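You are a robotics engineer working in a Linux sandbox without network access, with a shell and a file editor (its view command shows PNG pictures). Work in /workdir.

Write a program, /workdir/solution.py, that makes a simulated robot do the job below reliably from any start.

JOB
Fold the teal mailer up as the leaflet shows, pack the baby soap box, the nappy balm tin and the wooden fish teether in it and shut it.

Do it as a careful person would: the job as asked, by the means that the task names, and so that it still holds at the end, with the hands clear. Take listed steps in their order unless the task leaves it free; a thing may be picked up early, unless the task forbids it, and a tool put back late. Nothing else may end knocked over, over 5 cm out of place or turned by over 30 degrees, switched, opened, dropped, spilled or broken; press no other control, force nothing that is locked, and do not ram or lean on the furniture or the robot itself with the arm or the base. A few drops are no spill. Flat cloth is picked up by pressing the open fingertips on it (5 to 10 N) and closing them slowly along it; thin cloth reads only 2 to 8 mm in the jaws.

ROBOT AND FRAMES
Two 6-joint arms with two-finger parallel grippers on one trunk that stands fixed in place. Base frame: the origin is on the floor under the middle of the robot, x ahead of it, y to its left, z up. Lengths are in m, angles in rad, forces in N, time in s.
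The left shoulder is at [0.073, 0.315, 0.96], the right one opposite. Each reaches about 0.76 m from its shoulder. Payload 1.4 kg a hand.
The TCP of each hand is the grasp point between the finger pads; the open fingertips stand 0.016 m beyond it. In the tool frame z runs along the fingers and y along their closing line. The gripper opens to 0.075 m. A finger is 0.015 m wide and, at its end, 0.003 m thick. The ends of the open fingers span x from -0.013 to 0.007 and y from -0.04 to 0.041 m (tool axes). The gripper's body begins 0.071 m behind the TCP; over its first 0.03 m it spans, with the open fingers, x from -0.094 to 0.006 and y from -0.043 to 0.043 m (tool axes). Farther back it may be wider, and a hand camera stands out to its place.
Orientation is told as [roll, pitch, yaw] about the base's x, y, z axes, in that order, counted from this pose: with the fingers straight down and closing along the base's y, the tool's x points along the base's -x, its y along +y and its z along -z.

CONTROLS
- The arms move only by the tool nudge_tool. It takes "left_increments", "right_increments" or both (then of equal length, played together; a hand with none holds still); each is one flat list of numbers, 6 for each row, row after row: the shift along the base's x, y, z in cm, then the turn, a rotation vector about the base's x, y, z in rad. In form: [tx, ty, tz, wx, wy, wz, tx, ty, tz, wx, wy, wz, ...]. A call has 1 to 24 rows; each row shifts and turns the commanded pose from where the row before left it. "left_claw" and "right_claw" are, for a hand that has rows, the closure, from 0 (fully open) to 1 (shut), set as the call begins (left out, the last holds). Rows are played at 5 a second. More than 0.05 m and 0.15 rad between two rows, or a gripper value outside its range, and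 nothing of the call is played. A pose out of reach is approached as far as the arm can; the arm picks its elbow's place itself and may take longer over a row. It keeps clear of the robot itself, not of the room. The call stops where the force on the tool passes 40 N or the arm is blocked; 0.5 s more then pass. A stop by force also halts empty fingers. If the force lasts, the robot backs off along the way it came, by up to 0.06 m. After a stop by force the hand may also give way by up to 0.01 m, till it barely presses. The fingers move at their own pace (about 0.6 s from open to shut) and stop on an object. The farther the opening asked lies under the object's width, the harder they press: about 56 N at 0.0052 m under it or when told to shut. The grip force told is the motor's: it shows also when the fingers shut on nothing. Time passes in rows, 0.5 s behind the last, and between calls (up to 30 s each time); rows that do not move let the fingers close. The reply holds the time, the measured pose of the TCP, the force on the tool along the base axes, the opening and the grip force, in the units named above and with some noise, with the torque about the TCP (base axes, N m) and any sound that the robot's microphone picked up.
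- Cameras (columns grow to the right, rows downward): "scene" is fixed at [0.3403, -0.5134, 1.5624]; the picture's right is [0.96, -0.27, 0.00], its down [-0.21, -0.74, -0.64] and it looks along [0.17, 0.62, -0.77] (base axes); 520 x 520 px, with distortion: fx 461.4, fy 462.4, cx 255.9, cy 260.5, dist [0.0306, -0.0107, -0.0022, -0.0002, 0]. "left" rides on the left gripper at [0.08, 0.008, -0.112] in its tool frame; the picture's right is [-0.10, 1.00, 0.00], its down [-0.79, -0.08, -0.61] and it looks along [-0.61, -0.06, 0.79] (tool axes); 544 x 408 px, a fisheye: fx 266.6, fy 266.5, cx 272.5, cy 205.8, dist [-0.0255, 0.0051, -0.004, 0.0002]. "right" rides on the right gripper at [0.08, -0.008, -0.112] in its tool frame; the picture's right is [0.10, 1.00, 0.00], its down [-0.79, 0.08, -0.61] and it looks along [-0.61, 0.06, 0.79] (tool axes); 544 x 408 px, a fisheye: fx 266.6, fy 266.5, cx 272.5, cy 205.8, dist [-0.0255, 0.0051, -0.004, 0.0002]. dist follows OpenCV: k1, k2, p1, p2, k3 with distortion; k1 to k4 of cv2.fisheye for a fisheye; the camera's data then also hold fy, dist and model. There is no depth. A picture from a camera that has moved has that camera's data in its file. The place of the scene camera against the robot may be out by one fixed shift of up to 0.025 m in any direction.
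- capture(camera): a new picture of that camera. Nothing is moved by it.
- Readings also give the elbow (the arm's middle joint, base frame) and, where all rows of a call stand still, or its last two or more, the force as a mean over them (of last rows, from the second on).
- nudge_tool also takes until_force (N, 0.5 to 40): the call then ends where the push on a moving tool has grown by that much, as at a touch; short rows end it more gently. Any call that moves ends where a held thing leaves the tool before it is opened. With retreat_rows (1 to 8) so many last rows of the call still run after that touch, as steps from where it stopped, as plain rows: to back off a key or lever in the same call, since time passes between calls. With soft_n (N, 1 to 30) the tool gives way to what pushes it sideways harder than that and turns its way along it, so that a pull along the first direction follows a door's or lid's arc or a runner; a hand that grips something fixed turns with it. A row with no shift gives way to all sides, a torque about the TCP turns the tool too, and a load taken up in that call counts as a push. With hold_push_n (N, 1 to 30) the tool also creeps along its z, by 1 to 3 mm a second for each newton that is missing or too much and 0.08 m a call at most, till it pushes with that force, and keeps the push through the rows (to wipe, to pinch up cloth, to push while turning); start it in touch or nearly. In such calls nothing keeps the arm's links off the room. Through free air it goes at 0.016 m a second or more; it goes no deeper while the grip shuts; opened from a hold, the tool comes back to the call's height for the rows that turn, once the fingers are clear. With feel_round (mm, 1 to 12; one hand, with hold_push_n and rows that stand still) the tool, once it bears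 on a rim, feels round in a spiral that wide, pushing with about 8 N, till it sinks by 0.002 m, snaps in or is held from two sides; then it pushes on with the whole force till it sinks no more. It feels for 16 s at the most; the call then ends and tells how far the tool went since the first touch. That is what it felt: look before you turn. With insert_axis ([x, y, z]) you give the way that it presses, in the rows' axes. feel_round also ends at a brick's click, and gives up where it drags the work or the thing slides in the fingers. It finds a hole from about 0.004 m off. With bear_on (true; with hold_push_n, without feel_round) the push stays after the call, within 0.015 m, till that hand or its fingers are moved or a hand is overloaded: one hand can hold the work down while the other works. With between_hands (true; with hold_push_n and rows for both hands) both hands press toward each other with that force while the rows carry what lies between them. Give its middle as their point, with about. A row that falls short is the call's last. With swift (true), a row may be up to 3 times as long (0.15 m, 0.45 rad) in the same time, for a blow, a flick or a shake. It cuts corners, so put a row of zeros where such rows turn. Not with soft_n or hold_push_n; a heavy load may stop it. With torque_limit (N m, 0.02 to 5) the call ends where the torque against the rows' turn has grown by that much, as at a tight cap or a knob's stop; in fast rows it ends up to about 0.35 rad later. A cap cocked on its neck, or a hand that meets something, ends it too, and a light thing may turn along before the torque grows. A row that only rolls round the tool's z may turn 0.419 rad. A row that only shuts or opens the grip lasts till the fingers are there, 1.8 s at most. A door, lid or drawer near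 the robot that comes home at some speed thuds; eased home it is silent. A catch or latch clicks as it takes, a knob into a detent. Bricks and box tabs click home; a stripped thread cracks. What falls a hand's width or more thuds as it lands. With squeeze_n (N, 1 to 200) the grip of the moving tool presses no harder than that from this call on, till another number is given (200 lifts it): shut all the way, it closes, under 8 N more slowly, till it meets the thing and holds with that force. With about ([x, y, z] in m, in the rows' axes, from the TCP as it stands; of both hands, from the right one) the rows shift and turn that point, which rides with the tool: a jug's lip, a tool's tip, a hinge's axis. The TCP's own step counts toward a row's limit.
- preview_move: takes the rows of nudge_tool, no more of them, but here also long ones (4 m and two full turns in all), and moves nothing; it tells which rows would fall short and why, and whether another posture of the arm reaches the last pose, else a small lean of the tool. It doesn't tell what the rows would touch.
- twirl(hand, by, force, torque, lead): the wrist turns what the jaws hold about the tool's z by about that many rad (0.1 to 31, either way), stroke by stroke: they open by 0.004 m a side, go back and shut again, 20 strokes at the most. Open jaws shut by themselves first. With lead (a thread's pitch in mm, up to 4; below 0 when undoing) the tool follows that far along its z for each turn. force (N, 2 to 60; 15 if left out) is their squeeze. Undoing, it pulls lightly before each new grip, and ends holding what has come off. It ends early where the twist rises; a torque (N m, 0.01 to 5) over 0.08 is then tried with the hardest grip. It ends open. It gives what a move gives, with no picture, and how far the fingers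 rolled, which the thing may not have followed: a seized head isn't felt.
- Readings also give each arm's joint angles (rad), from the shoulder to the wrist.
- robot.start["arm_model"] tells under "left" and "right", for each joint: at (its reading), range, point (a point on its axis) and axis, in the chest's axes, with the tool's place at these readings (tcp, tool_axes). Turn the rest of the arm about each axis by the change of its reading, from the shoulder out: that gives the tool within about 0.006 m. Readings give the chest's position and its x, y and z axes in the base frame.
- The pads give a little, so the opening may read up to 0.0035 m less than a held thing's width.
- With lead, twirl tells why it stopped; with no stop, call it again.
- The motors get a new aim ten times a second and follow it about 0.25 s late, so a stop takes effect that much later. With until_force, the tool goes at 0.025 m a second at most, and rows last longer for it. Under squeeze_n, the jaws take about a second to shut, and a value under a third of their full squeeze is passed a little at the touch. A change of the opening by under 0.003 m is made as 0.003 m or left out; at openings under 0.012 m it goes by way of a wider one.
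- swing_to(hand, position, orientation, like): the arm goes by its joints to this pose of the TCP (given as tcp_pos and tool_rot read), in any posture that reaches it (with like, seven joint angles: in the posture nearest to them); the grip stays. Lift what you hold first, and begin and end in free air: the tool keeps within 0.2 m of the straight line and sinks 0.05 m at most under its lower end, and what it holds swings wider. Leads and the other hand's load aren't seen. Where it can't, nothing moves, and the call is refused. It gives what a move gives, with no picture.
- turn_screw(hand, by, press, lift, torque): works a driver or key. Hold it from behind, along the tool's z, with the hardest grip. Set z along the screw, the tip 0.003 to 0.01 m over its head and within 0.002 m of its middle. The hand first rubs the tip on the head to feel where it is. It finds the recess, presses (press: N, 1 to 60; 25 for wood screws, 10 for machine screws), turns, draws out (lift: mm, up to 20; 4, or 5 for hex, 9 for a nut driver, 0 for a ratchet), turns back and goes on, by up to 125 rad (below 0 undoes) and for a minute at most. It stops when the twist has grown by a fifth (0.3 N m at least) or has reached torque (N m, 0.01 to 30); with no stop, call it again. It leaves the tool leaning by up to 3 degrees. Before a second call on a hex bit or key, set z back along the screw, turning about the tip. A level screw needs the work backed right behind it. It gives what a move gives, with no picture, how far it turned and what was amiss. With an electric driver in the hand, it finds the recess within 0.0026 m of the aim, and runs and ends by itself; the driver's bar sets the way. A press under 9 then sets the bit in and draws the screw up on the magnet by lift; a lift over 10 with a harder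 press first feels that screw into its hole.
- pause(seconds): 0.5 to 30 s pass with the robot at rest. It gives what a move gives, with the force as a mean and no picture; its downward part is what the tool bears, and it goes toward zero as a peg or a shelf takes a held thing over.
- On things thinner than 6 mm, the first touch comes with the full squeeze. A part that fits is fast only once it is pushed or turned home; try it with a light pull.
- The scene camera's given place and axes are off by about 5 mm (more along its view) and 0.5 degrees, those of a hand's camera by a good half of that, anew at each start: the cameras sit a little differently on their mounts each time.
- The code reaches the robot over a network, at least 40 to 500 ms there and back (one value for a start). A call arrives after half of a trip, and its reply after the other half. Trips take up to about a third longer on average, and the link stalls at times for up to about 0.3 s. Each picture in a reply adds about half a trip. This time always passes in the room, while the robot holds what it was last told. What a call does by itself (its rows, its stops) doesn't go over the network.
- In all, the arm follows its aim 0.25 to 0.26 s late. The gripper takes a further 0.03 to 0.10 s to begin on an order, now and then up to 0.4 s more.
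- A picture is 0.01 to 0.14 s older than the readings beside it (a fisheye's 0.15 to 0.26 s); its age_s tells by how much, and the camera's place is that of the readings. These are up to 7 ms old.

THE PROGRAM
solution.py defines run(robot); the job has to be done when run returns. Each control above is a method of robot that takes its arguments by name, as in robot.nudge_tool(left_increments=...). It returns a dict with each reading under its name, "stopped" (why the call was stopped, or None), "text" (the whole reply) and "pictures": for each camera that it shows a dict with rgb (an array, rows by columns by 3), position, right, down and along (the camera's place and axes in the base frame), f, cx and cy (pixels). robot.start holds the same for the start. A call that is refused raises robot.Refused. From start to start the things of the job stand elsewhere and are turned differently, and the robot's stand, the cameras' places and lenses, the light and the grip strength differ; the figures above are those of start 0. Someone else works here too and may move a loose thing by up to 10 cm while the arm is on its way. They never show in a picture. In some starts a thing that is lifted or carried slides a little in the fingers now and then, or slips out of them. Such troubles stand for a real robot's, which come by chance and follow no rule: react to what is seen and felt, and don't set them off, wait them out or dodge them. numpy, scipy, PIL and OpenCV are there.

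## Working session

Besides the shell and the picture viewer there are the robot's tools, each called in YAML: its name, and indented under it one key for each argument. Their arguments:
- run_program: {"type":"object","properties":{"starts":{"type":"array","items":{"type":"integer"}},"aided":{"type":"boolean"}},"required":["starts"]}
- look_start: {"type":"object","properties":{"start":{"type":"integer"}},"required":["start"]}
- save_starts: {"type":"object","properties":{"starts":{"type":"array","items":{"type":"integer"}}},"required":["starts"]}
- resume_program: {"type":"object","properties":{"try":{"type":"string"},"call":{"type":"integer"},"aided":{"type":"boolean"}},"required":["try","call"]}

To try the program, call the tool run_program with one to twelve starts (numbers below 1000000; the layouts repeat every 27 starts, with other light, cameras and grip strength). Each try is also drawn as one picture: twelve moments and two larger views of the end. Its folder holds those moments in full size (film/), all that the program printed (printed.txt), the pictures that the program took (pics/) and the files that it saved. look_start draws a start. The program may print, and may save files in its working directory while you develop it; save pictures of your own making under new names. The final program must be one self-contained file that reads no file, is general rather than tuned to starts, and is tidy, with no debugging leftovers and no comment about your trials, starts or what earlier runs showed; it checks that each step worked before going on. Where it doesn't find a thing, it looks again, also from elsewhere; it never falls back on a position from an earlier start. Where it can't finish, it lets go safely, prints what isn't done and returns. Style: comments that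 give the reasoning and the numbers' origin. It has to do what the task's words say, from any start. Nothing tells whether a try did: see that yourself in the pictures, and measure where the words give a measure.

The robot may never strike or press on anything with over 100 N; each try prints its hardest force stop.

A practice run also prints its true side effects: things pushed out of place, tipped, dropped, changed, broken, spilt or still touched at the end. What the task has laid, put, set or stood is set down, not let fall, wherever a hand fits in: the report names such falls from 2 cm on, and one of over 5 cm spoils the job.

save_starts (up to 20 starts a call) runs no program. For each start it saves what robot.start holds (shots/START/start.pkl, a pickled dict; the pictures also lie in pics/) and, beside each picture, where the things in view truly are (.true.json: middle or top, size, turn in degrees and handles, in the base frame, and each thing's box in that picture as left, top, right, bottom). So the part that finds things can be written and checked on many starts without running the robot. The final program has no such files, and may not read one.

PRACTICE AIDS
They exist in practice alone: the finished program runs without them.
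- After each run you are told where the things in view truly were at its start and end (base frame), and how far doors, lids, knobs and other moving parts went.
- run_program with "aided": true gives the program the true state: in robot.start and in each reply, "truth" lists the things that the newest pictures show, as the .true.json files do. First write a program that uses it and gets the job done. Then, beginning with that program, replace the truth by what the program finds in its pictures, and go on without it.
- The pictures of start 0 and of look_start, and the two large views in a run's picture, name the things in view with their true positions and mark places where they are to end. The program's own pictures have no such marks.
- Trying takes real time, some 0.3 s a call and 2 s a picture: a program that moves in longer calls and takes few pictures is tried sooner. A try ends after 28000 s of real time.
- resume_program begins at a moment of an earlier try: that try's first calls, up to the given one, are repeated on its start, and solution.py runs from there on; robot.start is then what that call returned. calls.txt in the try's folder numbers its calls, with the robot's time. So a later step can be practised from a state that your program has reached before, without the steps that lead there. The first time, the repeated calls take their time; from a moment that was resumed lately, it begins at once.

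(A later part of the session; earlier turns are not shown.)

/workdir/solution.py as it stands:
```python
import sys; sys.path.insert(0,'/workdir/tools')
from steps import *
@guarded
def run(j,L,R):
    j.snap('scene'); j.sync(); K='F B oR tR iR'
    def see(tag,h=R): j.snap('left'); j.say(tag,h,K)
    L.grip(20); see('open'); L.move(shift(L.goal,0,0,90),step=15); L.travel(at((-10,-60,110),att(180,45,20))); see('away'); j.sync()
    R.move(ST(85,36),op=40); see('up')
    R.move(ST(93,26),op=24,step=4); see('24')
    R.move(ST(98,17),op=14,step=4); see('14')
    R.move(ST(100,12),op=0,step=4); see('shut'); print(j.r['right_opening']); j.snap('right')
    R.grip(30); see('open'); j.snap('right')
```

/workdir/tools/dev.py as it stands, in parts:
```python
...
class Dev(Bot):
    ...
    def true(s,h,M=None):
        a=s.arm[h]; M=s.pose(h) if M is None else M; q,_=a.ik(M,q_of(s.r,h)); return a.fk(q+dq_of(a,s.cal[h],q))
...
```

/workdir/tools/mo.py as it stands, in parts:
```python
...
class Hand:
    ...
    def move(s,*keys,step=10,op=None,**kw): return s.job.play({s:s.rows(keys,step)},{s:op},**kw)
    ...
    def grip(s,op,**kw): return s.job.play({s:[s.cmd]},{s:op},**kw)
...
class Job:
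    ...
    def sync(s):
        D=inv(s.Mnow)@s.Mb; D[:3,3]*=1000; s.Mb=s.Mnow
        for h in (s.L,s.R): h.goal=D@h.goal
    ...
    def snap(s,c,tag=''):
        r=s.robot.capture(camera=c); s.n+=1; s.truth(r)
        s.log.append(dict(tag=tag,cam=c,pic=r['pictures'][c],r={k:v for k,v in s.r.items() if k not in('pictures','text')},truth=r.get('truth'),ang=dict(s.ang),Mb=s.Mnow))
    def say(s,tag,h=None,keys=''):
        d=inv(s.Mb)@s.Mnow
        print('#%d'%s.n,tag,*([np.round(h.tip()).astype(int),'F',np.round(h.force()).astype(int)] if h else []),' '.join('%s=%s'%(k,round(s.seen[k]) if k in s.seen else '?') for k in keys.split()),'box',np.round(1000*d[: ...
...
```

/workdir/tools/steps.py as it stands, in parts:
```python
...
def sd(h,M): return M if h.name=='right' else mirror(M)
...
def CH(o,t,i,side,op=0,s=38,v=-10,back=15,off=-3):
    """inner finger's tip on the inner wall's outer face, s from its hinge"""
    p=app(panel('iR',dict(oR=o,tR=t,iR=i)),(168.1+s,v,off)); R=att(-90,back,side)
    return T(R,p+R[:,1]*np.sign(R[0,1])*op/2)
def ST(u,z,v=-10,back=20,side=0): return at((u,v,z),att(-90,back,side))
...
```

```bash
cd /workdir; cat tools/box.py tools/base.py tools/geo.py tools/dev.py tools/cam.py tools/mont.py
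```

```text
from base import *
from cam import *
TH=0.0028
def _panels():
    P={}
    def add(n,parent,pivot,axis,pts,free):
        P[n]=dict(parent=parent,pivot=np.r_[np.array(pivot)/1000,0],axis=np.array(axis,float),pts=np.array(pts)/1000,free=free)
    def sym(r): return r+[(-u,v) for u,v in r[::-1]]
    add('base',None,(0,0),(1,0,0),sym([(103.3,-54),(103.3,54)]),[])
    add('F','base',(0,-54),(-1,0,0),[(11.5,-112.6),(99.8,-112.6),(99.8,-54),(-99.8,-54),(-99.8,-112.6),(-11.5,-112.6)],[0,4])
    add('B','base',(0,54),(1,0,0),sym([(99.8,54),(99.8,111.9)]),[])
    add('lid','B',(0,111.9),(1,0,0),sym([(92.3,111.9),(92.3,216.6)]),[])
    add('tuck','lid',(0,216.6),(1,0,0),sym([(88.5,216.6),(86.5,254),(82,264),(72,269.7)]),[0,1,2,3,4,5,6])
    for s,n in ((1,'R'),(-1,'L')):
        def side(name,parent,u,pts,free):
            add(name+n,parent,(s*u,0),(0,-s,0),[(s*a,b) for a,b in pts],free)
        ear=[(99.8,57),(146,57),(150.3,61),(150.3,94.3),(126.3,109.1),(99.8,110.6)]
        side('eF','F',99.8,[(a,-b) for a,b in ear],[0,2,3,4])
        side('eB','B',99.8,ear,[0,2,3,4])
        side('o','base',103.3,[(103.3,-56.1),(161.4,-56.1),(161.4,56.1),(103.3,56.1)],[0,2])
        side('t','o'+n,161.4,[(161.4,-52),(168.1,-52),(168.1,52),(161.4,52)],[])
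        side('i','t'+n,168.1,[(168.1,-52.1),(224.9,-49.1),(224.9,49.1),(168.1,52.1)],[0,1,2])
        side('w','lid',92.3,[(92.3,113.5),(100,115),(110,120),(122,131),(133,145.3),(141,159),(141,194),(92.3,210.2)],[1,2,3,4,5,6])
    return P
PAN=_panels(); HINGES=[n for n in PAN if n!='base']
def frames(ang):
    F={}
    for n,p in PAN.items():
        if p['parent'] is None: F[n]=np.eye(4); continue
        R=rod(p['axis'],ang.get(n,0.)); F[n]=F[p['parent']]@T(R,p['pivot']-R@p['pivot'])
    return F
def tealness(rgb):
    f=cv2.GaussianBlur(rgb.astype(np.float32),(0,0),0.7)
    return ((f[...,1]+f[...,2])/2-f[...,0])/(f.mean(-1)+12)
def cam_pose(p): return T(Rot.from_matrix(np.c_[p['right'],p['down'],p['along']]).as_matrix(),p['position'])
def with_pose(p,M):
    q=dict(p); q.update(position=M[:3,3],right=M[:3,0],down=M[:3,1],along=M[:3,2]); return q
def draw(p,Mbox,ang,im=None,s=2):
    im=cv2.resize(p['rgb'],None,fx=s,fy=s,interpolation=cv2.INTER_CUBIC) if im is None else im
    for n,F in frames(ang).items():
        q=PAN[n]['pts']; t=np.linspace(0,1,8)[:,None,None]
        e=(q*(1-t)+np.roll(q,-1,0)*t).transpose(1,0,2).reshape(-1,2)
        uv=project(p,app(Mbox@F,np.c_[e,np.zeros(len(e))]))
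        cv2.polylines(im,[np.int32(((uv+.5)*s-.5)*16)],True,(255,60,0),1,cv2.LINE_AA,4)
    return im
import numpy as np, cv2, time, pickle, json, sys, os
from scipy.spatial.transform import Rotation as Rot
np.set_printoptions(suppress=True,precision=4,linewidth=200)
DOWN=np.diag([-1.,1.,-1.])
def rv(v): return Rot.from_rotvec(np.asarray(v,float)).as_matrix()
def lg(R): return Rot.from_matrix(R).as_rotvec()
def rpy(a): return Rot.from_euler('xyz',a).as_matrix()@DOWN
def to_rpy(R): return Rot.from_matrix(R@DOWN.T).as_euler('xyz')
def rz(a): return rv([0,0,a])
def T(R=np.eye(3),p=(0,0,0)):
    M=np.eye(4); M[:3,:3]=R; M[:3,3]=p; return M
def inv(M): return T(M[:3,:3].T,-M[:3,:3].T@M[:3,3])
def app(M,P): return np.asarray(P,float)@M[:3,:3].T+M[:3,3]
def unit(v): v=np.asarray(v,float); return v/np.linalg.norm(v)
def rod(a,t):
    x,y,z=a; c,s=np.cos(t),np.sin(t); k=1-c
    return np.array([[c+x*x*k,x*y*k-z*s,x*z*k+y*s],[y*x*k+z*s,c+y*y*k,y*z*k-x*s],[z*x*k-y*s,z*y*k+x*s,c+z*z*k]])
J=[0,1,3,4,5,6]
class Arm:
    def __init__(s,start,h):
        m=start['arm_model'][h]; s.h=h
        C=T(np.array(start['chest axes']).T,start['chest position'])
        s.at=np.array(m['at'])[J]; s.rng=np.array(m['range'])[J]
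        s.pt=app(C,np.array(m['point'])[J]); s.ax=np.array(m['axis'])[J]@C[:3,:3].T
        s.ax/=np.linalg.norm(s.ax,axis=1,keepdims=True)
        R=Rot.from_matrix(np.array(m['tool_axes']).T).as_matrix()
        s.tool=C@T(R,m['tcp'])
    def fk(s,q,full=False):
        R=np.eye(3); p=np.zeros(3); pts=[];axs=[];fr=[]
        for i in range(6):
            pts.append(R@s.pt[i]+p); axs.append(R@s.ax[i])
            Q=rod(s.ax[i],q[i]-s.at[i]); p=p+R@(s.pt[i]-Q@s.pt[i]); R=R@Q; fr.append(T(R,p))
        M=fr[-1]@s.tool
        return (M,np.array(pts),np.array(axs),fr) if full else M
    def ik(s,M,q0,it=40,margin=0.0):
        q=np.array(q0,float)
        for _ in range(it):
            A,pts,axs,_f=s.fk(q,True)
            e=np.r_[M[:3,3]-A[:3,3],0.2*lg(M[:3,:3]@A[:3,:3].T)]
            if np.abs(e).max()<1e-5: break
            Jm=np.c_[np.cross(axs,A[:3,3]-pts),0.2*axs].T
            d=np.linalg.solve(Jm.T@Jm+1e-5*np.eye(6),Jm.T@e)
            d*=min(1,0.4/np.abs(d).max())
            q=np.clip(q+d,s.rng[:,0]+margin,s.rng[:,1]-margin)
        return q,np.linalg.norm(e)
def pose_of(r,h): return T(rpy(r[h+'_tool_rot']),r[h+'_tcp_pos'])
def q_of(r,h): return np.array(r[h+'_joint angles'])[J]
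def interp(A,B,t): return T(rv(t*lg(B[:3,:3]@A[:3,:3].T))@A[:3,:3],A[:3,3]+t*(B[:3,3]-A[:3,3]))
class Abort(Exception): pass
class Bot:
    strict=True
    def __init__(s,robot,start=None):
        s.robot=robot; s.r=robot.start; st=start or robot.start
        s.arm={h:Arm(st,h) for h in ('left','right')}
        s.cmd={h:pose_of(s.r,h) for h in s.arm}; s.log=[]
    def pose(s,h): return pose_of(s.r,h)
    def force(s,h): return np.array(s.r.get(h+'_mean force',s.r[h+'_wrist_force']))
    def play(s,paths,claw={},**kw):
        n=max(len(p) for p in paths.values())
        for k in range(0,n,24):
            a={}
            for h,p in paths.items():
                rows=[]
                for i in range(k,min(n,k+24)):
                    B=p[min(i,len(p)-1)]; A=s.cmd[h]
                    rows+=list(100*(B[:3,3]-A[:3,3]))+list(lg(B[:3,:3]@A[:3,:3].T)); s.cmd[h]=B
                a[h+'_increments']=[float(x) for x in rows]
                if h in claw: a[h+'_claw']=claw[h]
            s.r=s.robot.nudge_tool(**a,**kw)
            extra=[l for l in s.r['text'].split('\n') if not l.startswith(('time_s','left_','right_','chest','left joints','right joints','stops so far'))]
            if extra: print('  !',extra)
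            if s.r['stopped'] or any('short' in l for l in extra):
                for h in paths: s.cmd[h]=s.pose(h)
                if s.strict: raise Abort()
                return False
        return True
    def solve(s,h,M):
        a=s.arm[h]; best=None; d=M[:2,3]-a.pt[0][:2]; sg=np.sign(a.ax[0][2])
        for r in (0,1.3,-1.3):
            q,e=a.ik(M,[sg*np.arctan2(d[1],d[0]),.6,1.4,.6,1.57,r],margin=.03)
            if best is None or e<best[1]-1e-4: best=(q,e)
            if e<1e-4: break
        return best
    def fly(s,h,M,claw=None):
        a=s.arm[h]; q0,_=a.ik(s.cmd[h],q_of(s.r,h)); q1,e=s.solve(h,M)
        if e>1e-3: print('  unreachable',h,M[:3,3],q1,e); M=a.fk(q1)
        n=int(np.abs(q1-q0).max()/.2)+1
        W=[a.fk(q0+(q1-q0)*(i+1)/n) for i in range(n-1)]+[M]; z=min(s.cmd[h][2,3],M[2,3])
        for w in W: w[2,3]=max(w[2,3],z)
        return s.go(h,W,claw=claw)
    def line(s,A,B,step=0.03,turn=0.12):
        n=int(max(1,np.ceil(np.linalg.norm(B[:3,3]-A[:3,3])/step),np.ceil(np.linalg.norm(lg(B[:3,:3]@A[:3,:3].T))/turn)))
        return [interp(A,B,(i+1)/n) for i in range(n)]
    def go(s,h,B,step=0.03,claw=None,**kw):
        Bs=B if isinstance(B,list) else [B]; p=[];A=s.cmd[h]
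        for B in Bs: p+=s.line(A,B,step); A=B
        return s.play({h:p},{} if claw is None else {h:claw},**kw)
    def swing(s,h,B,**kw):
        s.r=s.robot.swing_to(hand=h,position=[float(x) for x in B[:3,3]],orientation=[float(x) for x in to_rpy(B[:3,:3])],**kw); s.cmd[h]=B
        if s.r['stopped']: print('STOP',s.r['stopped']); s.cmd[h]=s.pose(h)
    def snap(s,c,tag=''):
        r=s.robot.capture(camera=c); p=r['pictures'][c]
        s.log.append(dict(tag=tag,cam=c,pic=p,r={k:v for k,v in s.r.items() if k not in('pictures','text')},truth=r.get('truth'),cmd=dict(s.cmd)))
        return p
    def save(s): pickle.dump(s.log,open('log.pkl','wb'))
def tool(z,x):
    z=unit(z); x=np.asarray(x,float); x=unit(x-z*(x@z)); return np.c_[x,np.cross(z,x),z]
"""offline clearance model: hand + wrist against the mailer's panels, all in the box frame, mm"""
from dev import *
from scipy.optimize import minimize
ST=pickle.load(open('/workdir/shots/9/start.pkl','rb')); ARM={h:Arm(ST,h) for h in('left','right')}
def seg(a,b,st=5):
    a,b=np.array(a,float),np.array(b,float); n=max(1,int(np.linalg.norm(b-a)/st)); return [a+(b-a)*i/n for i in range(n+1)]
OUT=[(5,16.5),(-1,16.5),(-4,13.6),(-14,3),(-25,-9.5),(-42,-28),(-64,-40),(-82,-47),(-94,-53),(-94,-62),(5,-62),(5,16.5)]
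def hand_pts(op,h):
    P=[];L=[]
    fl=[p for a,b in zip(OUT,OUT[1:]) for p in seg(a,b,4)]+[np.array([x,z]) for x in range(-80,5,10) for z in range(-55,10,10) if x>np.interp(z,[-53,-47,-40,-28,-9.5,3,13.6],[-94,-82,-64,-42,-25,-14,-4])]
    for s in(1,-1):
        for x,z in fl:
            for t in (0,2+.29*(16.5-z)): P.append((x,s*(op/2+t),z)); L.append('f%+d'%s)
    for x in np.linspace(-94,6,9):
        for y in np.linspace(-43,43,8):
            for z in np.linspace(-101,-62,4):
                if x in(-94,6) or abs(y)==43 or z in(-101,-62): P.append((x,y,z)); L.append('body')
    for z in range(-110,-200,-15):
        for a in np.arange(0,6.28,.5): P.append((-44+31*np.cos(a),31*np.sin(a),z)); L.append('cyl')
    cy=8 if h=='left' else -8
    for d in np.ndindex(3,3,3): P.append(np.array([80,cy,-112])+15*(np.array(d)-1)); L.append('cam')
    for p in seg((-10,0,-125),(70,cy,-125),10): P.append(p); L.append('cam')
    return np.array(P,float),np.array(L)
_HP={}
def poly_d(P,q):
    a=q;b=np.roll(q,-1,0);e=b-a; d=P[:,None,:2]-a; t=np.clip((d*e).sum(-1)/(e*e).sum(-1),0,1)
    m=np.linalg.norm(d-t[...,None]*e,axis=-1).min(1); cr=e[:,0]*d[...,1]-e[:,1]*d[...,0]
    ins=(cr>=0).all(1)|(cr<=0).all(1)
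    return np.hypot(np.where(ins,0,m),P[:,2])-1.4
def MB(x=.40,y=0,yaw=-90): return T(rz(np.radians(yaw)),[x,y,.7415])
def tool_pose(tip,R,op=0,fin=0):
    t=np.array([2,fin*(op/2+1),16.5]); return T(R,np.array(tip,float)-R@t)
def ik(h,M,Mb):
    W=Mb@T(M[:3,:3],M[:3,3]/1000); a=ARM[h]; d=W[:2,3]-a.pt[0][:2]; best=None
    for r in (0,1.3,-1.3):
        q,e=a.ik(W,[np.sign(a.ax[0][2])*np.arctan2(d[1],d[0]),.6,1.4,.6,1.57,r],it=25)
        if best is None or e<best[1]: best=(q,e)
        if e<1e-4: break
    q,e=best; mg=np.minimum(q-a.rng[:,0],a.rng[:,1]-q); return q,e,mg
def cloud(h,M,op,Mb=None,q=None):
    if (op,h) not in _HP: _HP[op,h]=hand_pts(op,h)
    P,L=_HP[op,h]; P=app(M,P); r=np.zeros(len(P))
    if q is not None:
        pts=app(inv(Mb),ARM[h].fk(q,True)[1])*1000
        X=np.array(seg(pts[2],pts[3],20)+seg(pts[3],pts[4],15)+seg(pts[4],pts[5],15)); P=np.r_[P,X]; L=np.r_[L,['arm']*len(X)]; r=np.r_[r,np.full(len(X),36.)]
    return P,L,r
def clear(h,M,op,ang,Mb=None,q=None,show=15):
    P,L,r=cloud(h,M,op,Mb,q); F=frames({k:np.radians(v) for k,v in ang.items()}); out={}
    for n,f in F.items():
        if abs(f[2,3])<1e-6 and f[2,2]>.9999: continue
        g=f.copy(); g[:3,3]*=1000; d=poly_d(app(inv(g),P),PAN[n]['pts']*1000)-r; i=d.argmin()
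        if d[i]<show: out[n]=(round(d[i]),L[i],round(np.linalg.norm(P[i]-app(M,[2,0,16.5]))))
    far=np.linalg.norm(P-app(M,[2,0,16.5]),axis=1)>op/2+25; z=P[:,2]-r; i=np.where(far,z,1e9).argmin()
    if z[i]<show: out['table']=(round(z[i]),L[i],0)
    return out
def check(tag,h,tip,o,ang={},op=0,fin=0,Mb=MB(),show=15):
    R=ori(*o) if len(o)==3 and np.ndim(o)==1 else o
    M=tool_pose(tip,R,op,fin); q,e,mg=ik(h,M,Mb); c=clear(h,M,op,ang,Mb,q,show)
    print('%-8s'%tag,h[0],np.round(tip).astype(int),o if np.ndim(o)==1 else '','UNREACH %.3f'%e if e>1e-3 else '','mg %.2f(j%d)'%(mg.min(),mg.argmin()),' '.join('%s:%d(%s%d)'%(k,*v) for k,v in c.items()))
    return cloud(h,M,op,Mb,q)
def gap(a,b):
    from scipy.spatial.distance import cdist
    d=cdist(a[0],b[0])-a[2][:,None]-b[2]; i,j=np.unravel_index(d.argmin(),d.shape); return round(d[i,j]),a[1][i],b[1][j]
def on(n,u,v,ang,off=0):
    f=frames({k:np.radians(x) for k,x in ang.items()})[n]; return app(f,np.array([u,v,off])/1000)*1000
from mo import att,at,panel,mirror,shift,Rx,Ry,Rz
def chk(tag,h,M,ang={},op=0,Mb=MB(.41),show=15):
    M=T(M[:3,:3],M[:3,3]-M[:3,:3]@[2,0,16.5]-[0,0,1.4]); q,e,mg=ik(h,M,Mb); c=clear(h,M,op,ang,Mb,q,show)
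    print('%-10s'%tag,h[0],np.round(app(M,[2,0,16.5])+[0,0,1.4]).astype(int),'UNREACH %.3f'%e if e>1e-3 else '',np.round(q,1),'mg %.2f'%mg.min(),' '.join('%s:%d(%s%d)'%(k,*v) for k,v in c.items()))
    return cloud(h,M,op,Mb,q)
from flat import *
from scipy.optimize import least_squares
def grav(arm,q):
    M,pts,axs,fr=arm.fk(q,True)
    com=[(1,(pts[1]+pts[2])/2,1.4),(2,(pts[2]+pts[3])/2,1.0),(3,pts[4],.45),(4,pts[5],.4),(5,app(M,[-.044,0,-.085]),.6)]
    return np.array([sum(axs[i]@np.cross(c-pts[i],[0,0,-9.8*m]) for k,c,m in com if k>=i) for i in range(6)])
def dq_of(arm,x,q): return x[6:12]+x[12:18]*grav(arm,q)+x[18:24]*(q-arm.at)
def calib9():
    if os.path.exists('/workdir/v/cal9.pkl'): return pickle.load(open('/workdir/v/cal9.pkl','rb'))
    D=pickle.load(open('/workdir/v/c4.pkl','rb')); st=pickle.load(open('/workdir/shots/9/start.pkl','rb')); out={}
    for h,rows in D.items():
        arm=Arm(st,h)
        def res(x):
            o=[]
            for q,g,d,C,X,_,_n in rows:
                A=arm.fk(q+dq_of(arm,x,q))@X@T(rv(x[3:6]),x[:3])@inv(X); B=C@inv(X)
                o.append(np.r_[1000*(A-B)[:3,3],150*lg(A[:3,:3]@B[:3,:3].T)])
            return np.r_[np.ravel(o),x[:3]/.003,x[3:6]/.006,x[6:12]/.05,x[12:]/.02]
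        out[h]=least_squares(res,np.zeros(24),loss='cauchy').x
    pickle.dump(out,open('/workdir/v/cal9.pkl','wb')); return out
SH={'front wall':'F','back wall':'B','lid':'lid','tuck flap':'tuck'}
for a,b in (('right','R'),('left','L')):
    for k,v in (('front ear','eF'),('back ear','eB'),('outer wall','o'),('wall top','t'),('inner wall','i'),('lid wing','w')): SH[a+' '+k]=v+b
def true_state(tr):
    ang={}; piv={}; Mb=None
    for t in tr or []:
        n=t['name'][12:]
        if t['name']=='teal mailer': Mb=T(rz(np.radians(t['yaw'])),t['centre']); tilt=t['tilt']
        if n in SH: ang[SH[n]]=t['now']; piv[SH[n]]=np.array(t['pivot'])
    if Mb is not None and tilt<2:
        F=frames({k:np.radians(v) for k,v in ang.items()}); A=[[0,0,0]];B=[Mb[:3,3]]
        for k in ('F','B','oL','oR'):
            if k in piv: A.append(PAN[k]['pivot']); B.append(piv[k])
        if len(A)>3:
            A=np.array(A,float)[:,:2];B=np.array(B)[:,:2]; a=(A-A.mean(0))@[1,1j]; c=(B-B.mean(0))@[1,1j]
            R=rz(np.angle((c*a.conj()).sum())); Mb=T(R,np.r_[B.mean(0)-R[:2,:2]@A.mean(0),.7415])
    return Mb,ang
KP=np.array([200,160,170,17,16,9.])
TIP=np.array([0,0,.0165])
class Dev(Bot):
    def __init__(s,robot,start=9):
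        st=pickle.load(open('/workdir/shots/%d/start.pkl'%start,'rb')); super().__init__(robot,st)
        s.cal=calib9(); s.ang={}; s.tp={'left':TIP,'right':TIP}; s.upd()
        if s.r['time_s']>0:
            pass
    def upd(s,r=None):
        Mb,ang=true_state((r or s.r).get('truth')); s.ang.update(ang); s.seen=ang
        if Mb is not None: s.Mnow=Mb
        if not hasattr(s,'Mb'): s.Mb=getattr(s,'Mnow',None)
    def sync(s): s.upd(); s.Mb=s.Mnow
    def true(s,h,M=None):
        a=s.arm[h]; M=s.pose(h) if M is None else M; q,_=a.ik(M,q_of(s.r,h)); return a.fk(q+dq_of(a,s.cal[h],q))
    def read(s,h,Mt):
        a=s.arm[h]; qt,e=s.solve(h,Mt); q=qt
        for _ in range(3): q=qt-dq_of(a,s.cal[h],q)
        return a.fk(q)@inv(a.fk(qt))@Mt
    def P(s,h,p,R):
        R=s.Mb[:3,:3]@R; t=app(s.Mb,np.array(p[:3])/1000.); t[2]=.74+p[2]/1000
        M=s.read(h,T(R,t-R@s.tp[h]))
        if len(p)>3:
            a=s.arm[h]; q,_=s.solve(h,M); A,pts,axs,_=a.fk(q,True)
            M=a.fk(q+np.cross(axs,t-pts)@(s.Mb[:3,:3]@np.array(p[3:],float))/KP)@inv(A)@M
        return M
    def tip(s,h):
        t=app(s.true(h),s.tp[h]); p=app(inv(s.Mnow),t); p[2]=t[2]-.74; return np.round(p*1000,1)
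    def to(s,h,ps,R,step=.01,claw=None,**kw):
        ps=ps if isinstance(ps,list) else [ps]
        r=s.go(h,[s.P(h,p,R) for p in ps],step=step,claw=claw,**kw); s.upd(); return r
    def hop(s,h,p,R,claw=None):
        r=s.fly(h,s.P(h,p,R),claw); s.upd(); return r
    def say(s,tag,h,keys):
        s.upd(); d=inv(s.Mb)@s.Mnow
        print(tag,s.tip(h),'F',np.round(s.Mb[:3,:3].T@s.force(h)).astype(int),' '.join('%s=%s'%(k,round(s.seen[k]) if k in s.seen else '?') for k in keys.split()),'box',np.round(1000*d[:2,3]).astype(int),round(np.degrees(np.arctan2(d[1,0],d[0,0]))))
    def snap(s,c,tag=''):
        p=super().snap(c,tag); s.r['truth']=s.log[-1]['truth']; s.upd(); return p
def lean(az,tilt,xdir):
    """tool z leans by tilt (deg) towards the azimuth az (deg, box frame); xdir: azimuth of tool x"""
    a,t,x=np.radians([az,tilt,xdir]); return rv(np.array([np.sin(a),-np.cos(a),0])*t)@tool([0,0,-1],[np.cos(x),np.sin(x),0])
def _look(s,h,tag=''):
    """flat blank only: true tool pose from the hand's picture"""
    s.r.update(s.robot.pause(seconds=.5)); p=s.snap(h,tag); x=s.cal[h]; M=s.pose(h); X=inv(M)@cam_pose(p)@T(rv(x[3:6]),x[:3])
    C,r,ok,H,m,P=fit_cam(with_pose(p,s.true(h)@X),s.Mnow,(10,6,4,3,2)); Mt=C@inv(X)
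    t=app(Mt,TIP); q=app(inv(s.Mnow),t); q[2]=t[2]-.74
    return np.round(q*1000,1)
Dev.look=_look
def _touch(s,h,p,R,deep=7):
    """down on to the table at p; returns the table's z in the model's terms"""
    s.to(h,[(p[0],p[1],8),(p[0],p[1],-4,0,0,-2)],R,step=.006); return s.tip(h)[2]
Dev.touch=_touch
def guarded(f):
    def run(robot):
        b=Dev(robot)
        try: f(b,robot)
        except Abort:
            import traceback; print('ABORT at line',[x.lineno for x in traceback.extract_tb(sys.exc_info()[2]) if 'solution' in x.filename])
            for c in ('scene','left','right'): b.snap(c,'abort')
        b.save()
        if hasattr(robot,'_n'): print('calls',robot._n)
    return run
def _bear(s,h,n,rows=8):
    s.r=s.robot.nudge_tool(**{h+'_increments':[0.]*6*rows},hold_push_n=n,bear_on=True)
    print('bear',np.round(s.force(h)),s.tip(h),[l for l in s.r['text'].split('\n') if not l.startswith(('time_s','left_','right_','chest','left joints','right joints','stops so far'))])
    s.cmd[h]=s.pose(h)
Dev.bear=_bear
def _F(s,h): return s.Mb[:3,:3].T@s.force(h)
Dev.F=_F
def _press(s,h,p,R,n):
    s.to(h,[(p[0],p[1],12),(p[0],p[1],1,0,0,-n/2)],R,step=.006); f=n/2
    for _ in range(3):
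        e=n-s.F(h)[2]
        if abs(e)<3: break
        f+=e*.8; s.to(h,(p[0],p[1],1,0,0,-f),R,step=.006)
    print('press',s.tip(h),np.round(s.F(h)))
Dev.press=_press
def _finger(s,h,R,op):
    s.tp[h]=TIP+np.array([-.001,-np.sign(R[2,1])*(op/2+1.5)/1000 if op else 0,0]); return 1-op/75
Dev.finger=_finger
def ori(az,tilt,xdir):
    """the hand's body lies towards azimuth az (deg, box frame) from the tip"""
    return lean(az+180,tilt,xdir)
import numpy as np, cv2
def project(p,P):
    P=np.asarray(P,float); d=P-np.asarray(p['position'])
    x=d@np.asarray(p['right']); y=d@np.asarray(p['down']); z=d@np.asarray(p['along'])
    k=p['dist']
    if p['model']=='fisheye':
        r=np.hypot(x,y); th=np.arctan2(r,z); t2=th*th
        s=th*(1+t2*(k[0]+t2*(k[1]+t2*(k[2]+t2*k[3]))))/np.maximum(r,1e-9)
        u,v=x*s,y*s
    else:
        z=np.maximum(z,1e-3);a,b=x/z,y/z; r2=a*a+b*b; g=1+r2*(k[0]+r2*(k[1]+r2*k[4]))
        u=a*g+2*k[2]*a*b+k[3]*(r2+2*a*a); v=b*g+k[2]*(r2+2*b*b)+2*k[3]*a*b
    return np.stack([p['f']*u+p['cx'],p['fy']*v+p['cy']],-1)
def ray(p,uv):
    uv=np.asarray(uv,float).reshape(-1,1,2)
    K=np.array([[p['f'],0,p['cx']],[0,p['fy'],p['cy']],[0,0,1]])
    if p['model']=='fisheye': n=cv2.fisheye.undistortPoints(uv,K,np.asarray(p['dist'],float))
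    else: n=cv2.undistortPoints(uv,K,np.asarray(p['dist'],float))
    n=n.reshape(-1,2)
    d=n[:,:1]*np.asarray(p['right'])+n[:,1:]*np.asarray(p['down'])+np.asarray(p['along'])
    return d/np.linalg.norm(d,axis=1,keepdims=True)
def onplane(p,uv,z):
    d=ray(p,uv); o=np.asarray(p['position']); return o+d*((z-o[2])/d[:,2:])
def ortho(p,o,u,v,w,h,res):
    a,b=np.meshgrid(np.arange(w)*res,np.arange(h)*res)
    P=np.asarray(o)+a[...,None]*np.asarray(u)+b[...,None]*np.asarray(v)
    m=project(p,P).astype(np.float32)
    return cv2.remap(np.ascontiguousarray(p['rgb']),m[...,0],m[...,1],cv2.INTER_CUBIC)
import sys,pickle,numpy as np,cv2
def mont(ims,out,cols=3,labels=None,scale=1.0):
    h=max(i.shape[0] for i in ims); w=max(i.shape[1] for i in ims); rows=(len(ims)+cols-1)//cols
    W=np.zeros((rows*h,cols*w,3),np.uint8)
    for k,im in enumerate(ims):
        y,x=(k//cols)*h,(k%cols)*w; W[y:y+im.shape[0],x:x+im.shape[1]]=im
        if labels: cv2.putText(W,str(labels[k]),(x+4,y+16),0,0.55,(255,255,0),1,cv2.LINE_AA)
    if scale!=1: W=cv2.resize(W,None,fx=scale,fy=scale,interpolation=cv2.INTER_AREA if scale<1 else cv2.INTER_CUBIC)
    cv2.imwrite(out,W[...,::-1])
if __name__=='__main__':
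    import glob
    d=glob.glob('/workdir/runs/%s*'%sys.argv[1])[0]
    L=pickle.load(open(d+'/log.pkl','rb'))
    idx=eval('list(range(len(L)))[%s]'%sys.argv[2]) if ':' in sys.argv[2] else eval('[%s]'%sys.argv[2])
    mont([L[i]['pic']['rgb'] for i in idx],'/workdir/v/a.png',int(sys.argv[3]) if len(sys.argv)>3 else 3,['%d %s'%(i,L[i]['tag']) for i in idx],float(sys.argv[4]) if len(sys.argv)>4 else 1)
```

```bash
cd /workdir; cat runs/057_start9/printed.txt | tail -40; cat runs/062_start9/printed.txt | tail -20; ls start0 start0/pics; python3 -c "
import json
d=json.load(open('shots/9/pics/000_scene.true.json')) if False else None
import glob
f=glob.glob('shots/9/**/*scene.true.json',recursive=True); print(f)
d=json.load(open(f[0]))
for t in (d if isinstance(d,list) else d['things']): print(t)
"
```

```text
state 119.4_0.3219_0.0259_0.7528_0.4079_-0.1436_0.8941.pkl 0.0004 119.4
#2 free [192 -28 190] F [0 1 0] B=88 lid=-23 wR=13 F=1 box [0 0] 0
#6 tipped [  0 188  70] F [-3 -5  0] B=78 lid=-29 wR=13 F=? box [ 1 26] 0
[([0.396, 0.007, 0.792], 38)]
0.0024
#12 pinch [ 45 -36 122] F [ 1 -1  1] B=78 lid=-29 wR=13 F=1 box [ 1 31] 0
#16 F [ 41 -50  54] F [ 1 -3  3] B=78 lid=-29 wR=13 F=79 box [-4  5] 1
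  touch [ 39.6 -50.4  38.7] [ 40.2 -52.   37.9] [0. 0. 3.]
r 37.288317730571535
#24 over [ 44 -31  33] F [ 0 -5  7] B=79 lid=-28 wR=13 F=116 box [-1  8] 0
#27 held [ 44 -49  39] F [-3  3  5] B=79 lid=-28 wR=13 F=88 eBR=-19 eBL=? box [1 5] 1
#31 front [-66 -40  23] F [-1  2  1] F=88 B=79 eFL=164 eBL=-20 box [ 0 -1] 0
#35 at [-114   91   20] F [-1  6 -2] F=88 B=79 eFL=86 eBL=-20 box [ 1 -1] 0
#37 back [-66  44  24] F [-2 -2  0] F=88 B=73 eFL=86 eBL=162 box [ 1 -1] 0
#39 off [-117   28   30] F [ 0 -2  2] F=88 B=73 eFL=86 eBL=84 box [ 1 -1] 0
#42 push [-87  59  44] F [-2  6  0] F=89 B=93 lid=-28 box [ 5 -2] -1
#44 ease [-86  63  45] F [-1 -4 -1] F=90 B=86 lid=-27 box [ 5 -2] -1
#46 ease [-86  73  43] F [-1 -4 -1] F=91 B=79 lid=-27 box [ 5 -1] -2
#48 up [-139   77   56] F [ 1 -4  1] F=89 B=80 lid=? box [ 5 -1] -1
#52 tilted [ 40 -52  75] F [-1  0 -1] F=71 B=80 eFL=86 eBL=84 oL=0 tL=0 iL=0 box [-4  0] 1
#55 flat [ 46 -57  40] F [ 1  1 12] F=90 B=80 eFL=86 eBL=84 oL=8 tL=6 iL=5 box [ 6 -4] 0
#59 90 [-126  -10   96] F [-3 -2  1] F=90 B=80 eFL=89 eBL=89 oL=86 tL=7 iL=6 box [0 0] 0
#61 t50 [-94 -11  86] F [-4 -3  2] F=90 B=80 eFL=90 eBL=90 oL=90 tL=37 iL=14 box [0 0] 0
#64 t90 [-83 -11  64] F [-3 -3  3] F=90 B=80 eFL=90 eBL=91 oL=90 tL=58 iL=33 box [0 0] 0
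#66 i30 [-84 -10  45] F [-2 -4  2] F=90 B=81 eFL=90 eBL=91 oL=90 tL=63 iL=55 box [0 0] 0
#69 down [-81  -8  25] F [1 4 0] F=90 B=81 eFL=90 eBL=90 oL=90 tL=68 iL=70 box [0 0] 0
#71 27 [-92  -8  23] F [1 2 0] F=90 B=82 eFL=90 eBL=92 oL=90 tL=73 iL=84 box [0 0] 0
#74 shut [-100   -8   22] F [2 3 1] F=90 B=82 eFL=90 eBL=90 oL=90 tL=67 iL=113 box [0 0] 0
0.0084
#77 open [-98  -8  22] F [1 0 1] F=90 B=82 oL=88 tL=61 iL=97 box [0 0] 0
calls 77 {'F': 90, 'B': 82, 'lid': -27, 'eBR': -19, 'wR': 13, 'eFL': 89, 'eBL': 89, 'oL': 88, 'tL': 61, 'iL': 97, 'wL': 1}
state 274.4_0.4048_0.0933_0.7592_0.4105_-0.0937_0.7855.pkl 0.0003 274.4
#3 open [97 -8 24] F [-2  2  0] F=? B=? oR=88 tR=58 iR=97 box [-1  0] 0
#6 away [97 -8 24] F [-1  1 -1] F=45 B=91 oR=87 tR=54 iR=92 box [ 7 -1] 1
#8 up [ 83 -11  36] F [0 2 0] F=45 B=91 oR=86 tR=52 iR=88 box [-3 -1] 0
#10 24 [ 89 -10  29] F [ 0 -1  2] F=45 B=91 oR=88 tR=57 iR=100 box [-5 -1] 1
#12 14 [94 -8 21] F [-1 -1  3] F=45 B=91 oR=90 tR=63 iR=110 box [-5  0] 0
#14 shut [93 -6 22] F [-1 -2 16] F=46 B=91 oR=90 tR=65 iR=115 box [-6  1] -1
0.0084
#17 open [97 -9 14] F [ 0 -1  4] F=46 B=90 oR=88 tR=56 iR=101 box [5 0] 0
calls 18 {'F': 46, 'B': 90, 'lid': -29, 'eFR': -1, 'eBR': 89, 'oR': 88, 'tR': 56, 'iR': 101, 'wR': 12, 'eFL': 86, 'eBL': 84}
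start0:
pics

start0/pics:
000_left.json
000_left.png
000_right.json
000_right.png
000_scene.json
000_scene.png
['shots/9/pics/000_scene.true.json']
{'name': 'teal mailer', 'centre': [0.333, 0.003, 0.741], 'size': [0.206, 0.108, 0.003], 'yaw': -91.0, 'tilt': 0, 'foot_top_z': [0.74, 0.743], 'box': [207, 235, 292, 293]}
{'name': 'baby soap box', 'centre': [0.469, 0.451, 0.749], 'size': [0.075, 0.048, 0.019], 'yaw': 64.0, 'tilt': 0, 'foot_top_z': [0.74, 0.759], 'box': [64, 166, 101, 199]}
{'name': 'teal mailer inside', 'top': [0.337, 0.003, 0.743], 'size': [0.162, 0.081], 'yaw': -91.0}
{'name': 'nappy balm tin', 'centre': [0.491, 0.267, 0.749], 'size': [0.05, 0.05, 0.019], 'yaw': -99.0, 'tilt': 0, 'foot_top_z': [0.74, 0.759]}
{'name': 'wooden fish teether', 'centre': [0.286, -0.413, 0.749], 'size': [0.088, 0.046, 0.018], 'yaw': 152.0, 'tilt': 0, 'foot_top_z': [0.74, 0.758], 'box': [405, 289, 435, 323]}
{'name': 'teal mailer right outer wall', 'centre': [0.33, -0.13, 0.741], 'moves': 'turns', 'axis': [-1.0, 0.02, 0.0], 'pivot': [0.331, -0.101, 0.741], 'now': -0.0, 'shut_open': [90.0, 0.0], 'box': [290, 250, 319, 297]}
{'name': 'teal mailer right wall top', 'centre': [0.329, -0.162, 0.741], 'moves': 'turns', 'axis': [-1.0, 0.02, 0.0], 'pivot': [0.329, -0.159, 0.741], 'now': 0.0, 'shut_open': [90.0, 0.0], 'box': [313, 260, 321, 296]}
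{'name': 'teal mailer right front ear', 'centre': [0.249, -0.119, 0.741], 'handles': [[0.252, -0.137, 0.741]], 'moves': 'turns', 'axis': [-1.0, 0.02, 0.0], 'pivot': [0.247, -0.095, 0.741], 'now': -0.0, 'shut_open': [90.0, 0.0], 'box': [285, 293, 308, 316]}
{'name': 'teal mailer right back ear', 'centre': [0.412, -0.123, 0.741], 'handles': [[0.408, -0.141, 0.741]], 'moves': 'turns', 'axis': [-1.0, 0.02, 0.0], 'pivot': [0.415, -0.099, 0.741], 'now': 0.0, 'shut_open': [90.0, 0.0]}
{'name': 'teal mailer right inner wall', 'centre': [0.329, -0.194, 0.741], 'handles': [[0.328, -0.215, 0.741]], 'moves': 'turns', 'axis': [-1.0, 0.02, 0.0], 'pivot': [0.329, -0.165, 0.741], 'now': 0.0, 'shut_open': [90.0, 0.0], 'box': [316, 263, 339, 298]}
{'name': 'teal mailer front wall', 'centre': [0.25, 0.005, 0.741], 'moves': 'turns', 'axis': [0.02, 1.0, 0.0], 'pivot': [0.279, 0.004, 0.741], 'now': 0.0, 'shut_open': [90.0, 0.0], 'box': [203, 278, 289, 315]}
{'name': 'teal mailer back wall', 'centre': [0.416, 0.001, 0.741], 'moves': 'turns', 'axis': [-0.02, -1.0, 0.0], 'pivot': [0.387, 0.001, 0.741], 'now': -0.0, 'shut_open': [90.0, 0.0], 'box': [216, 213, 292, 248]}
{'name': 'teal mailer left wall top', 'centre': [0.337, 0.167, 0.741], 'moves': 'turns', 'axis': [1.0, -0.02, 0.0], 'pivot': [0.337, 0.164, 0.741], 'now': 0.0, 'shut_open': [90.0, 0.0], 'box': [180, 237, 190, 272]}
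{'name': 'teal mailer left outer wall', 'centre': [0.336, 0.135, 0.741], 'moves': 'turns', 'axis': [1.0, -0.02, 0.0], 'pivot': [0.336, 0.106, 0.741], 'now': -0.0, 'shut_open': [90.0, 0.0], 'box': [183, 230, 215, 278]}
{'name': 'teal mailer left front ear', 'centre': [0.254, 0.128, 0.741], 'handles': [[0.259, 0.146, 0.741]], 'moves': 'turns', 'axis': [1.0, -0.02, 0.0], 'pivot': [0.252, 0.104, 0.741], 'now': -0.0, 'shut_open': [90.0, 0.0], 'box': [185, 275, 208, 300]}
{'name': 'teal mailer left inner wall', 'centre': [0.338, 0.199, 0.741], 'handles': [[0.338, 0.22, 0.741]], 'moves': 'turns', 'axis': [1.0, -0.02, 0.0], 'pivot': [0.337, 0.171, 0.741], 'now': 0.0, 'shut_open': [90.0, 0.0], 'box': [159, 236, 188, 271]}
```

```bash
cd /workdir; python3 tools/mont.py 062 : 3 1.0; python3 -c "
import pickle
L=pickle.load(open('runs/062_start9/log.pkl','rb'))
for i,l in enumerate(L): print(i,l['cam'],l['tag'])"
```

```text
0 scene 
1 left 
2 left 
3 left 
4 left 
5 left 
6 left 
7 right 
8 left 
9 right 
```

View /workdir/v/a.png

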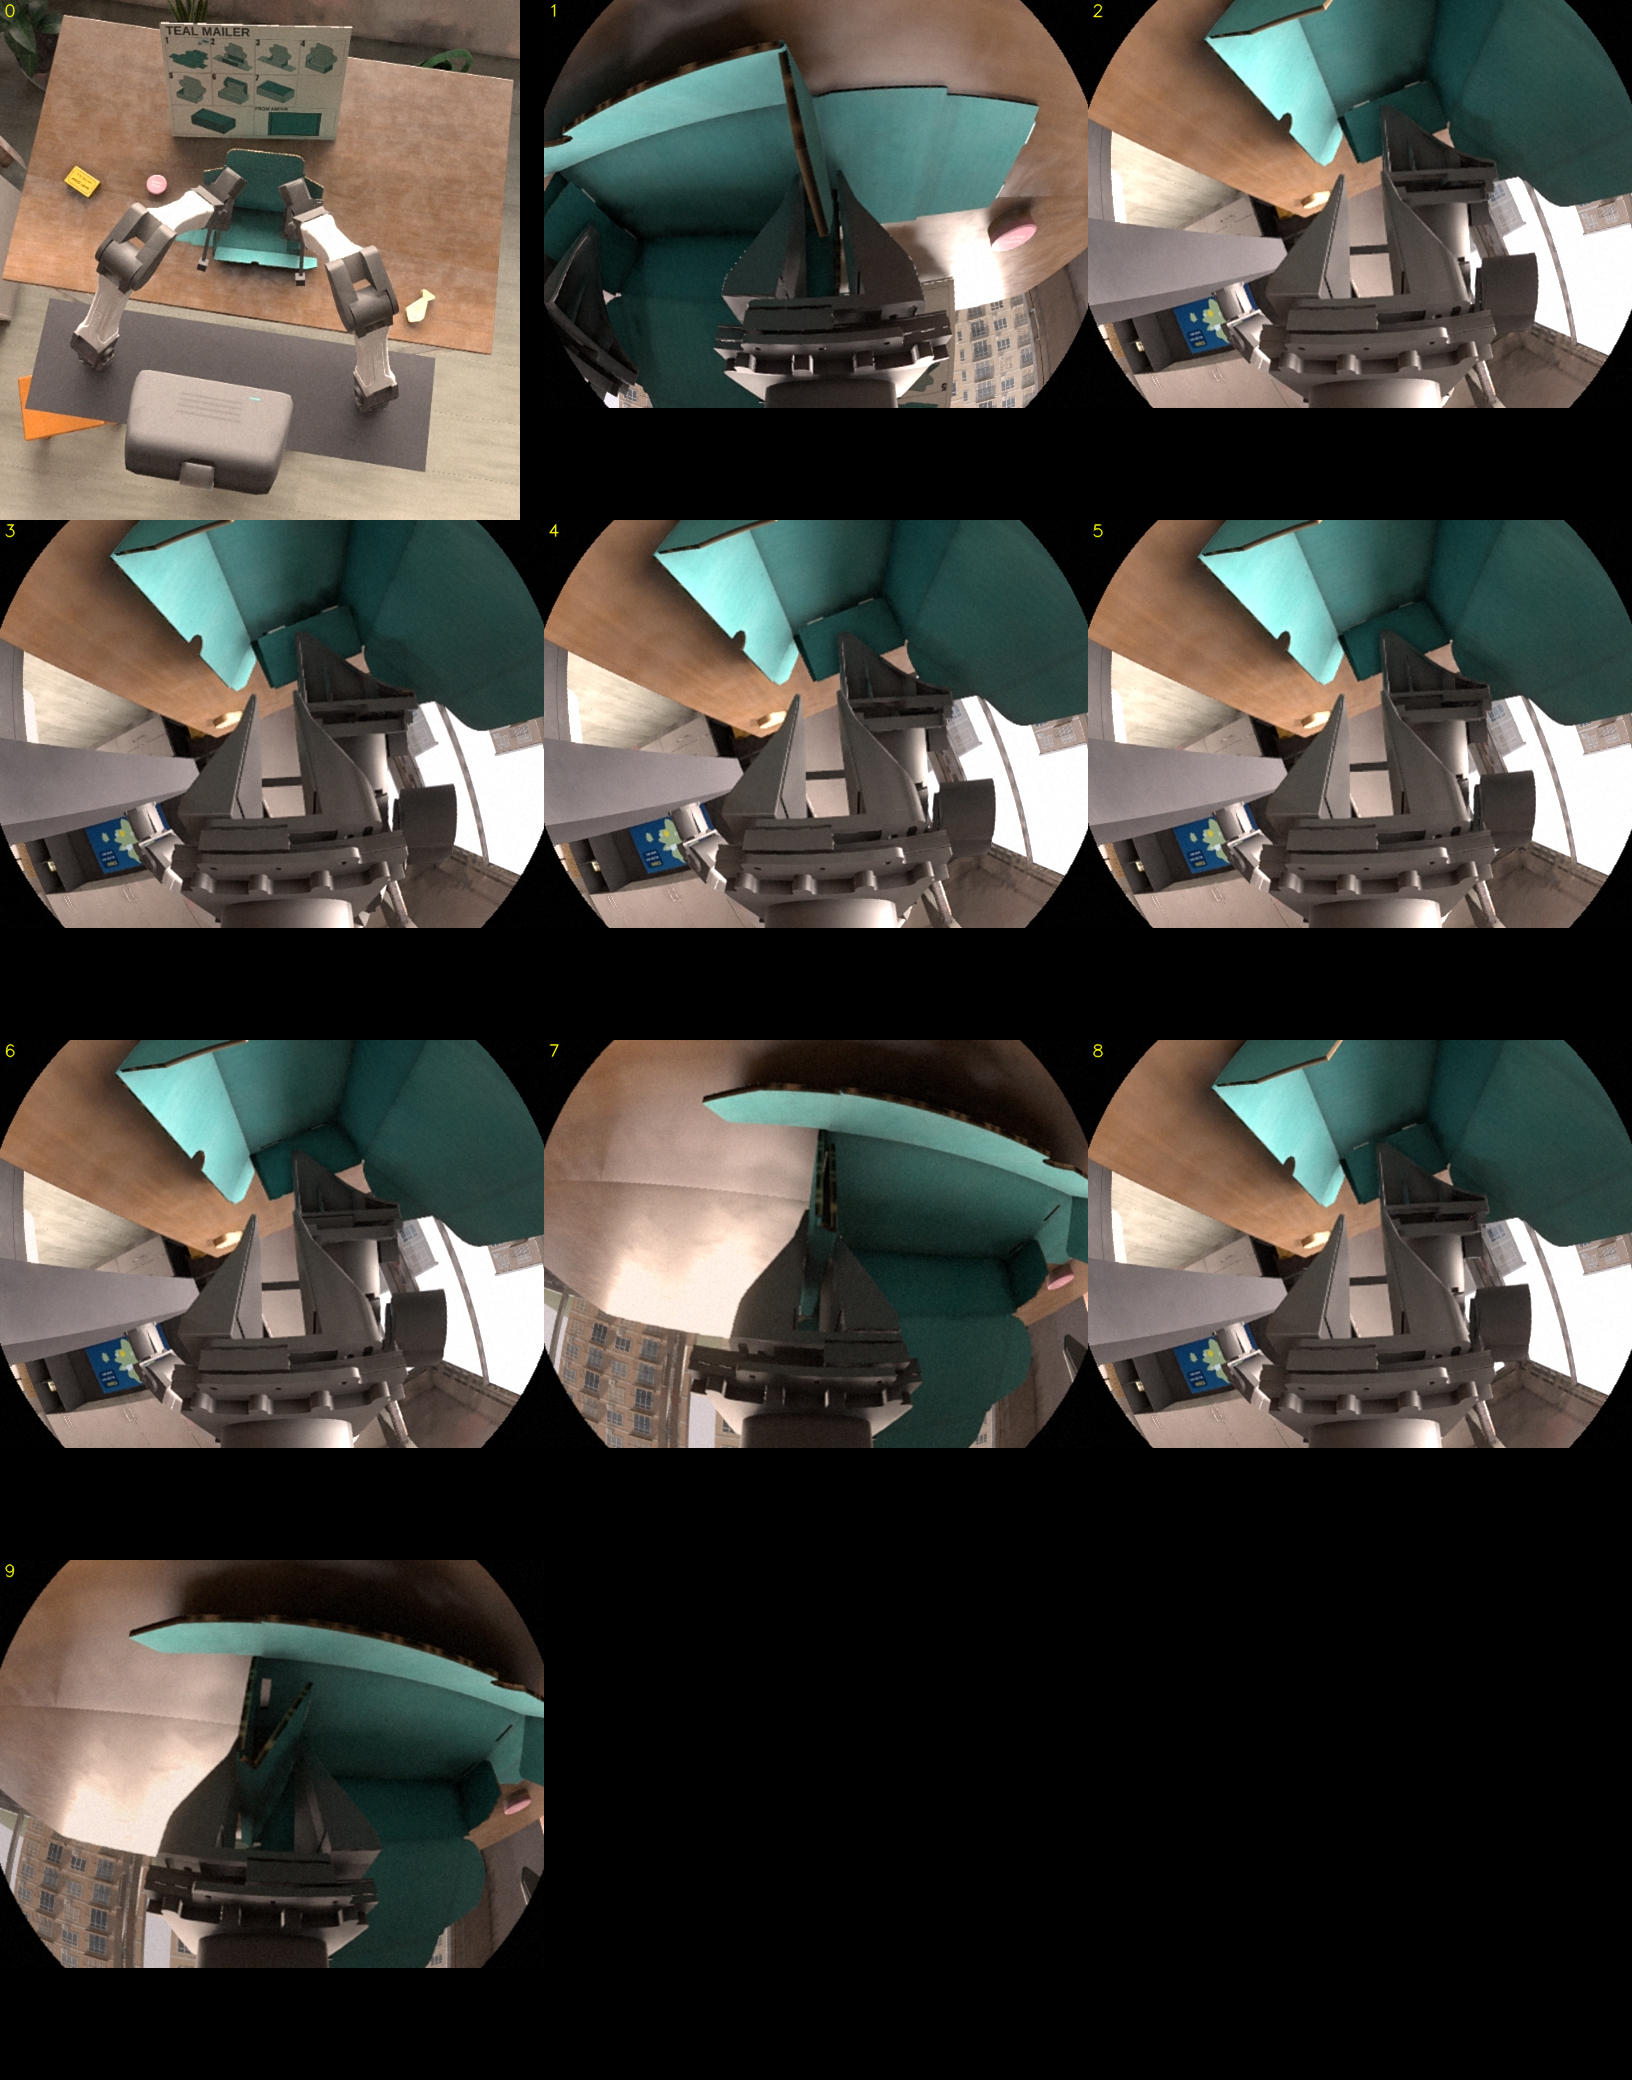

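```bash
cd /workdir; sed -n '140,175p' runs/057_start9/calls.txt | cut -c1-150; cat runs/057_start9/solution.py
```

```text
140 192.0 s nudge_tool
141 192.3 s capture
142 194.0 s nudge_tool
143 194.2 s capture
144 196.3 s nudge_tool
145 198.2 s nudge_tool
146 200.2 s nudge_tool
147 200.4 s capture
148 202.3 s nudge_tool
149 203.8 s nudge_tool
150 204.1 s capture
151 206.4 s nudge_tool
152 207.7 s nudge_tool
153 209.9 s nudge_tool
154 210.1 s capture
155 211.8 s nudge_tool
156 212.0 s capture
157 213.7 s nudge_tool
158 213.9 s capture
159 214.3 s capture
160 215.7 s nudge_tool
161 215.9 s capture
162 217.2 s nudge_tool
163 217.4 s capture
164 217.8 s capture
165 219.3 s nudge_tool
166 219.5 s capture
167 221.0 s nudge_tool
168 221.2 s capture
169 221.6 s capture
170 222.8 s nudge_tool
171 223.1 s capture
172 223.4 s capture
import sys; sys.path.insert(0,'/workdir/tools')
from steps import *
@guarded
def run(j,L,R):
    front(j,L,R); j.sync(); ears(j,L,80); upright(j,L); j.sync(); chain(j,L,R)
    L.grip(36); j.snap('scene'); j.snap('left','open'); j.say('open',L,'F B oL tL iL')
```

```bash
cd /workdir; cat > solution.py <<'E'
import sys; sys.path.insert(0,'/workdir/tools')
from steps import *
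@guarded
def run(j,L,R):
    j.snap('scene'); j.sync(); h=L; S=lambda M: sd(h,M); K='F B oL tL iL'
    def see(tag): j.snap('scene'); j.say(tag,h,K)
    h.move(S(CH(92,0,0,30,44,8))); see('low')
    h.move(S(CH(92,30,0,25,44,8)),S(CH(92,60,3,15,44,8)),step=4); see('t60')
    h.move(S(CH(90,90,8,5,44,8)),step=3); see('t90'); j.snap('left')
    h.move(S(CH(90,115,10,0,44,8)),step=3); see('t115')
    h.move(S(CH(90,105,20,0,44,20)),step=4); see('s20')
    h.move(S(CH(90,100,40,0,44,34)),step=5); see('s34'); j.snap('left')
    h.move(S(ST(83,22))); see('down')
    h.move(S(ST(91,20)),op=27,step=4); see('27'); j.snap('left')
    h.move(S(ST(96,20)),op=17,step=4); see('17')
    h.move(S(ST(100,20)),op=10,step=4); see('10'); j.snap('left'); print(j.r['left_opening'],j.r['left_finger_force'])
    h.grip(30); see('open'); j.snap('left')
E
```

```text
(no output)
```

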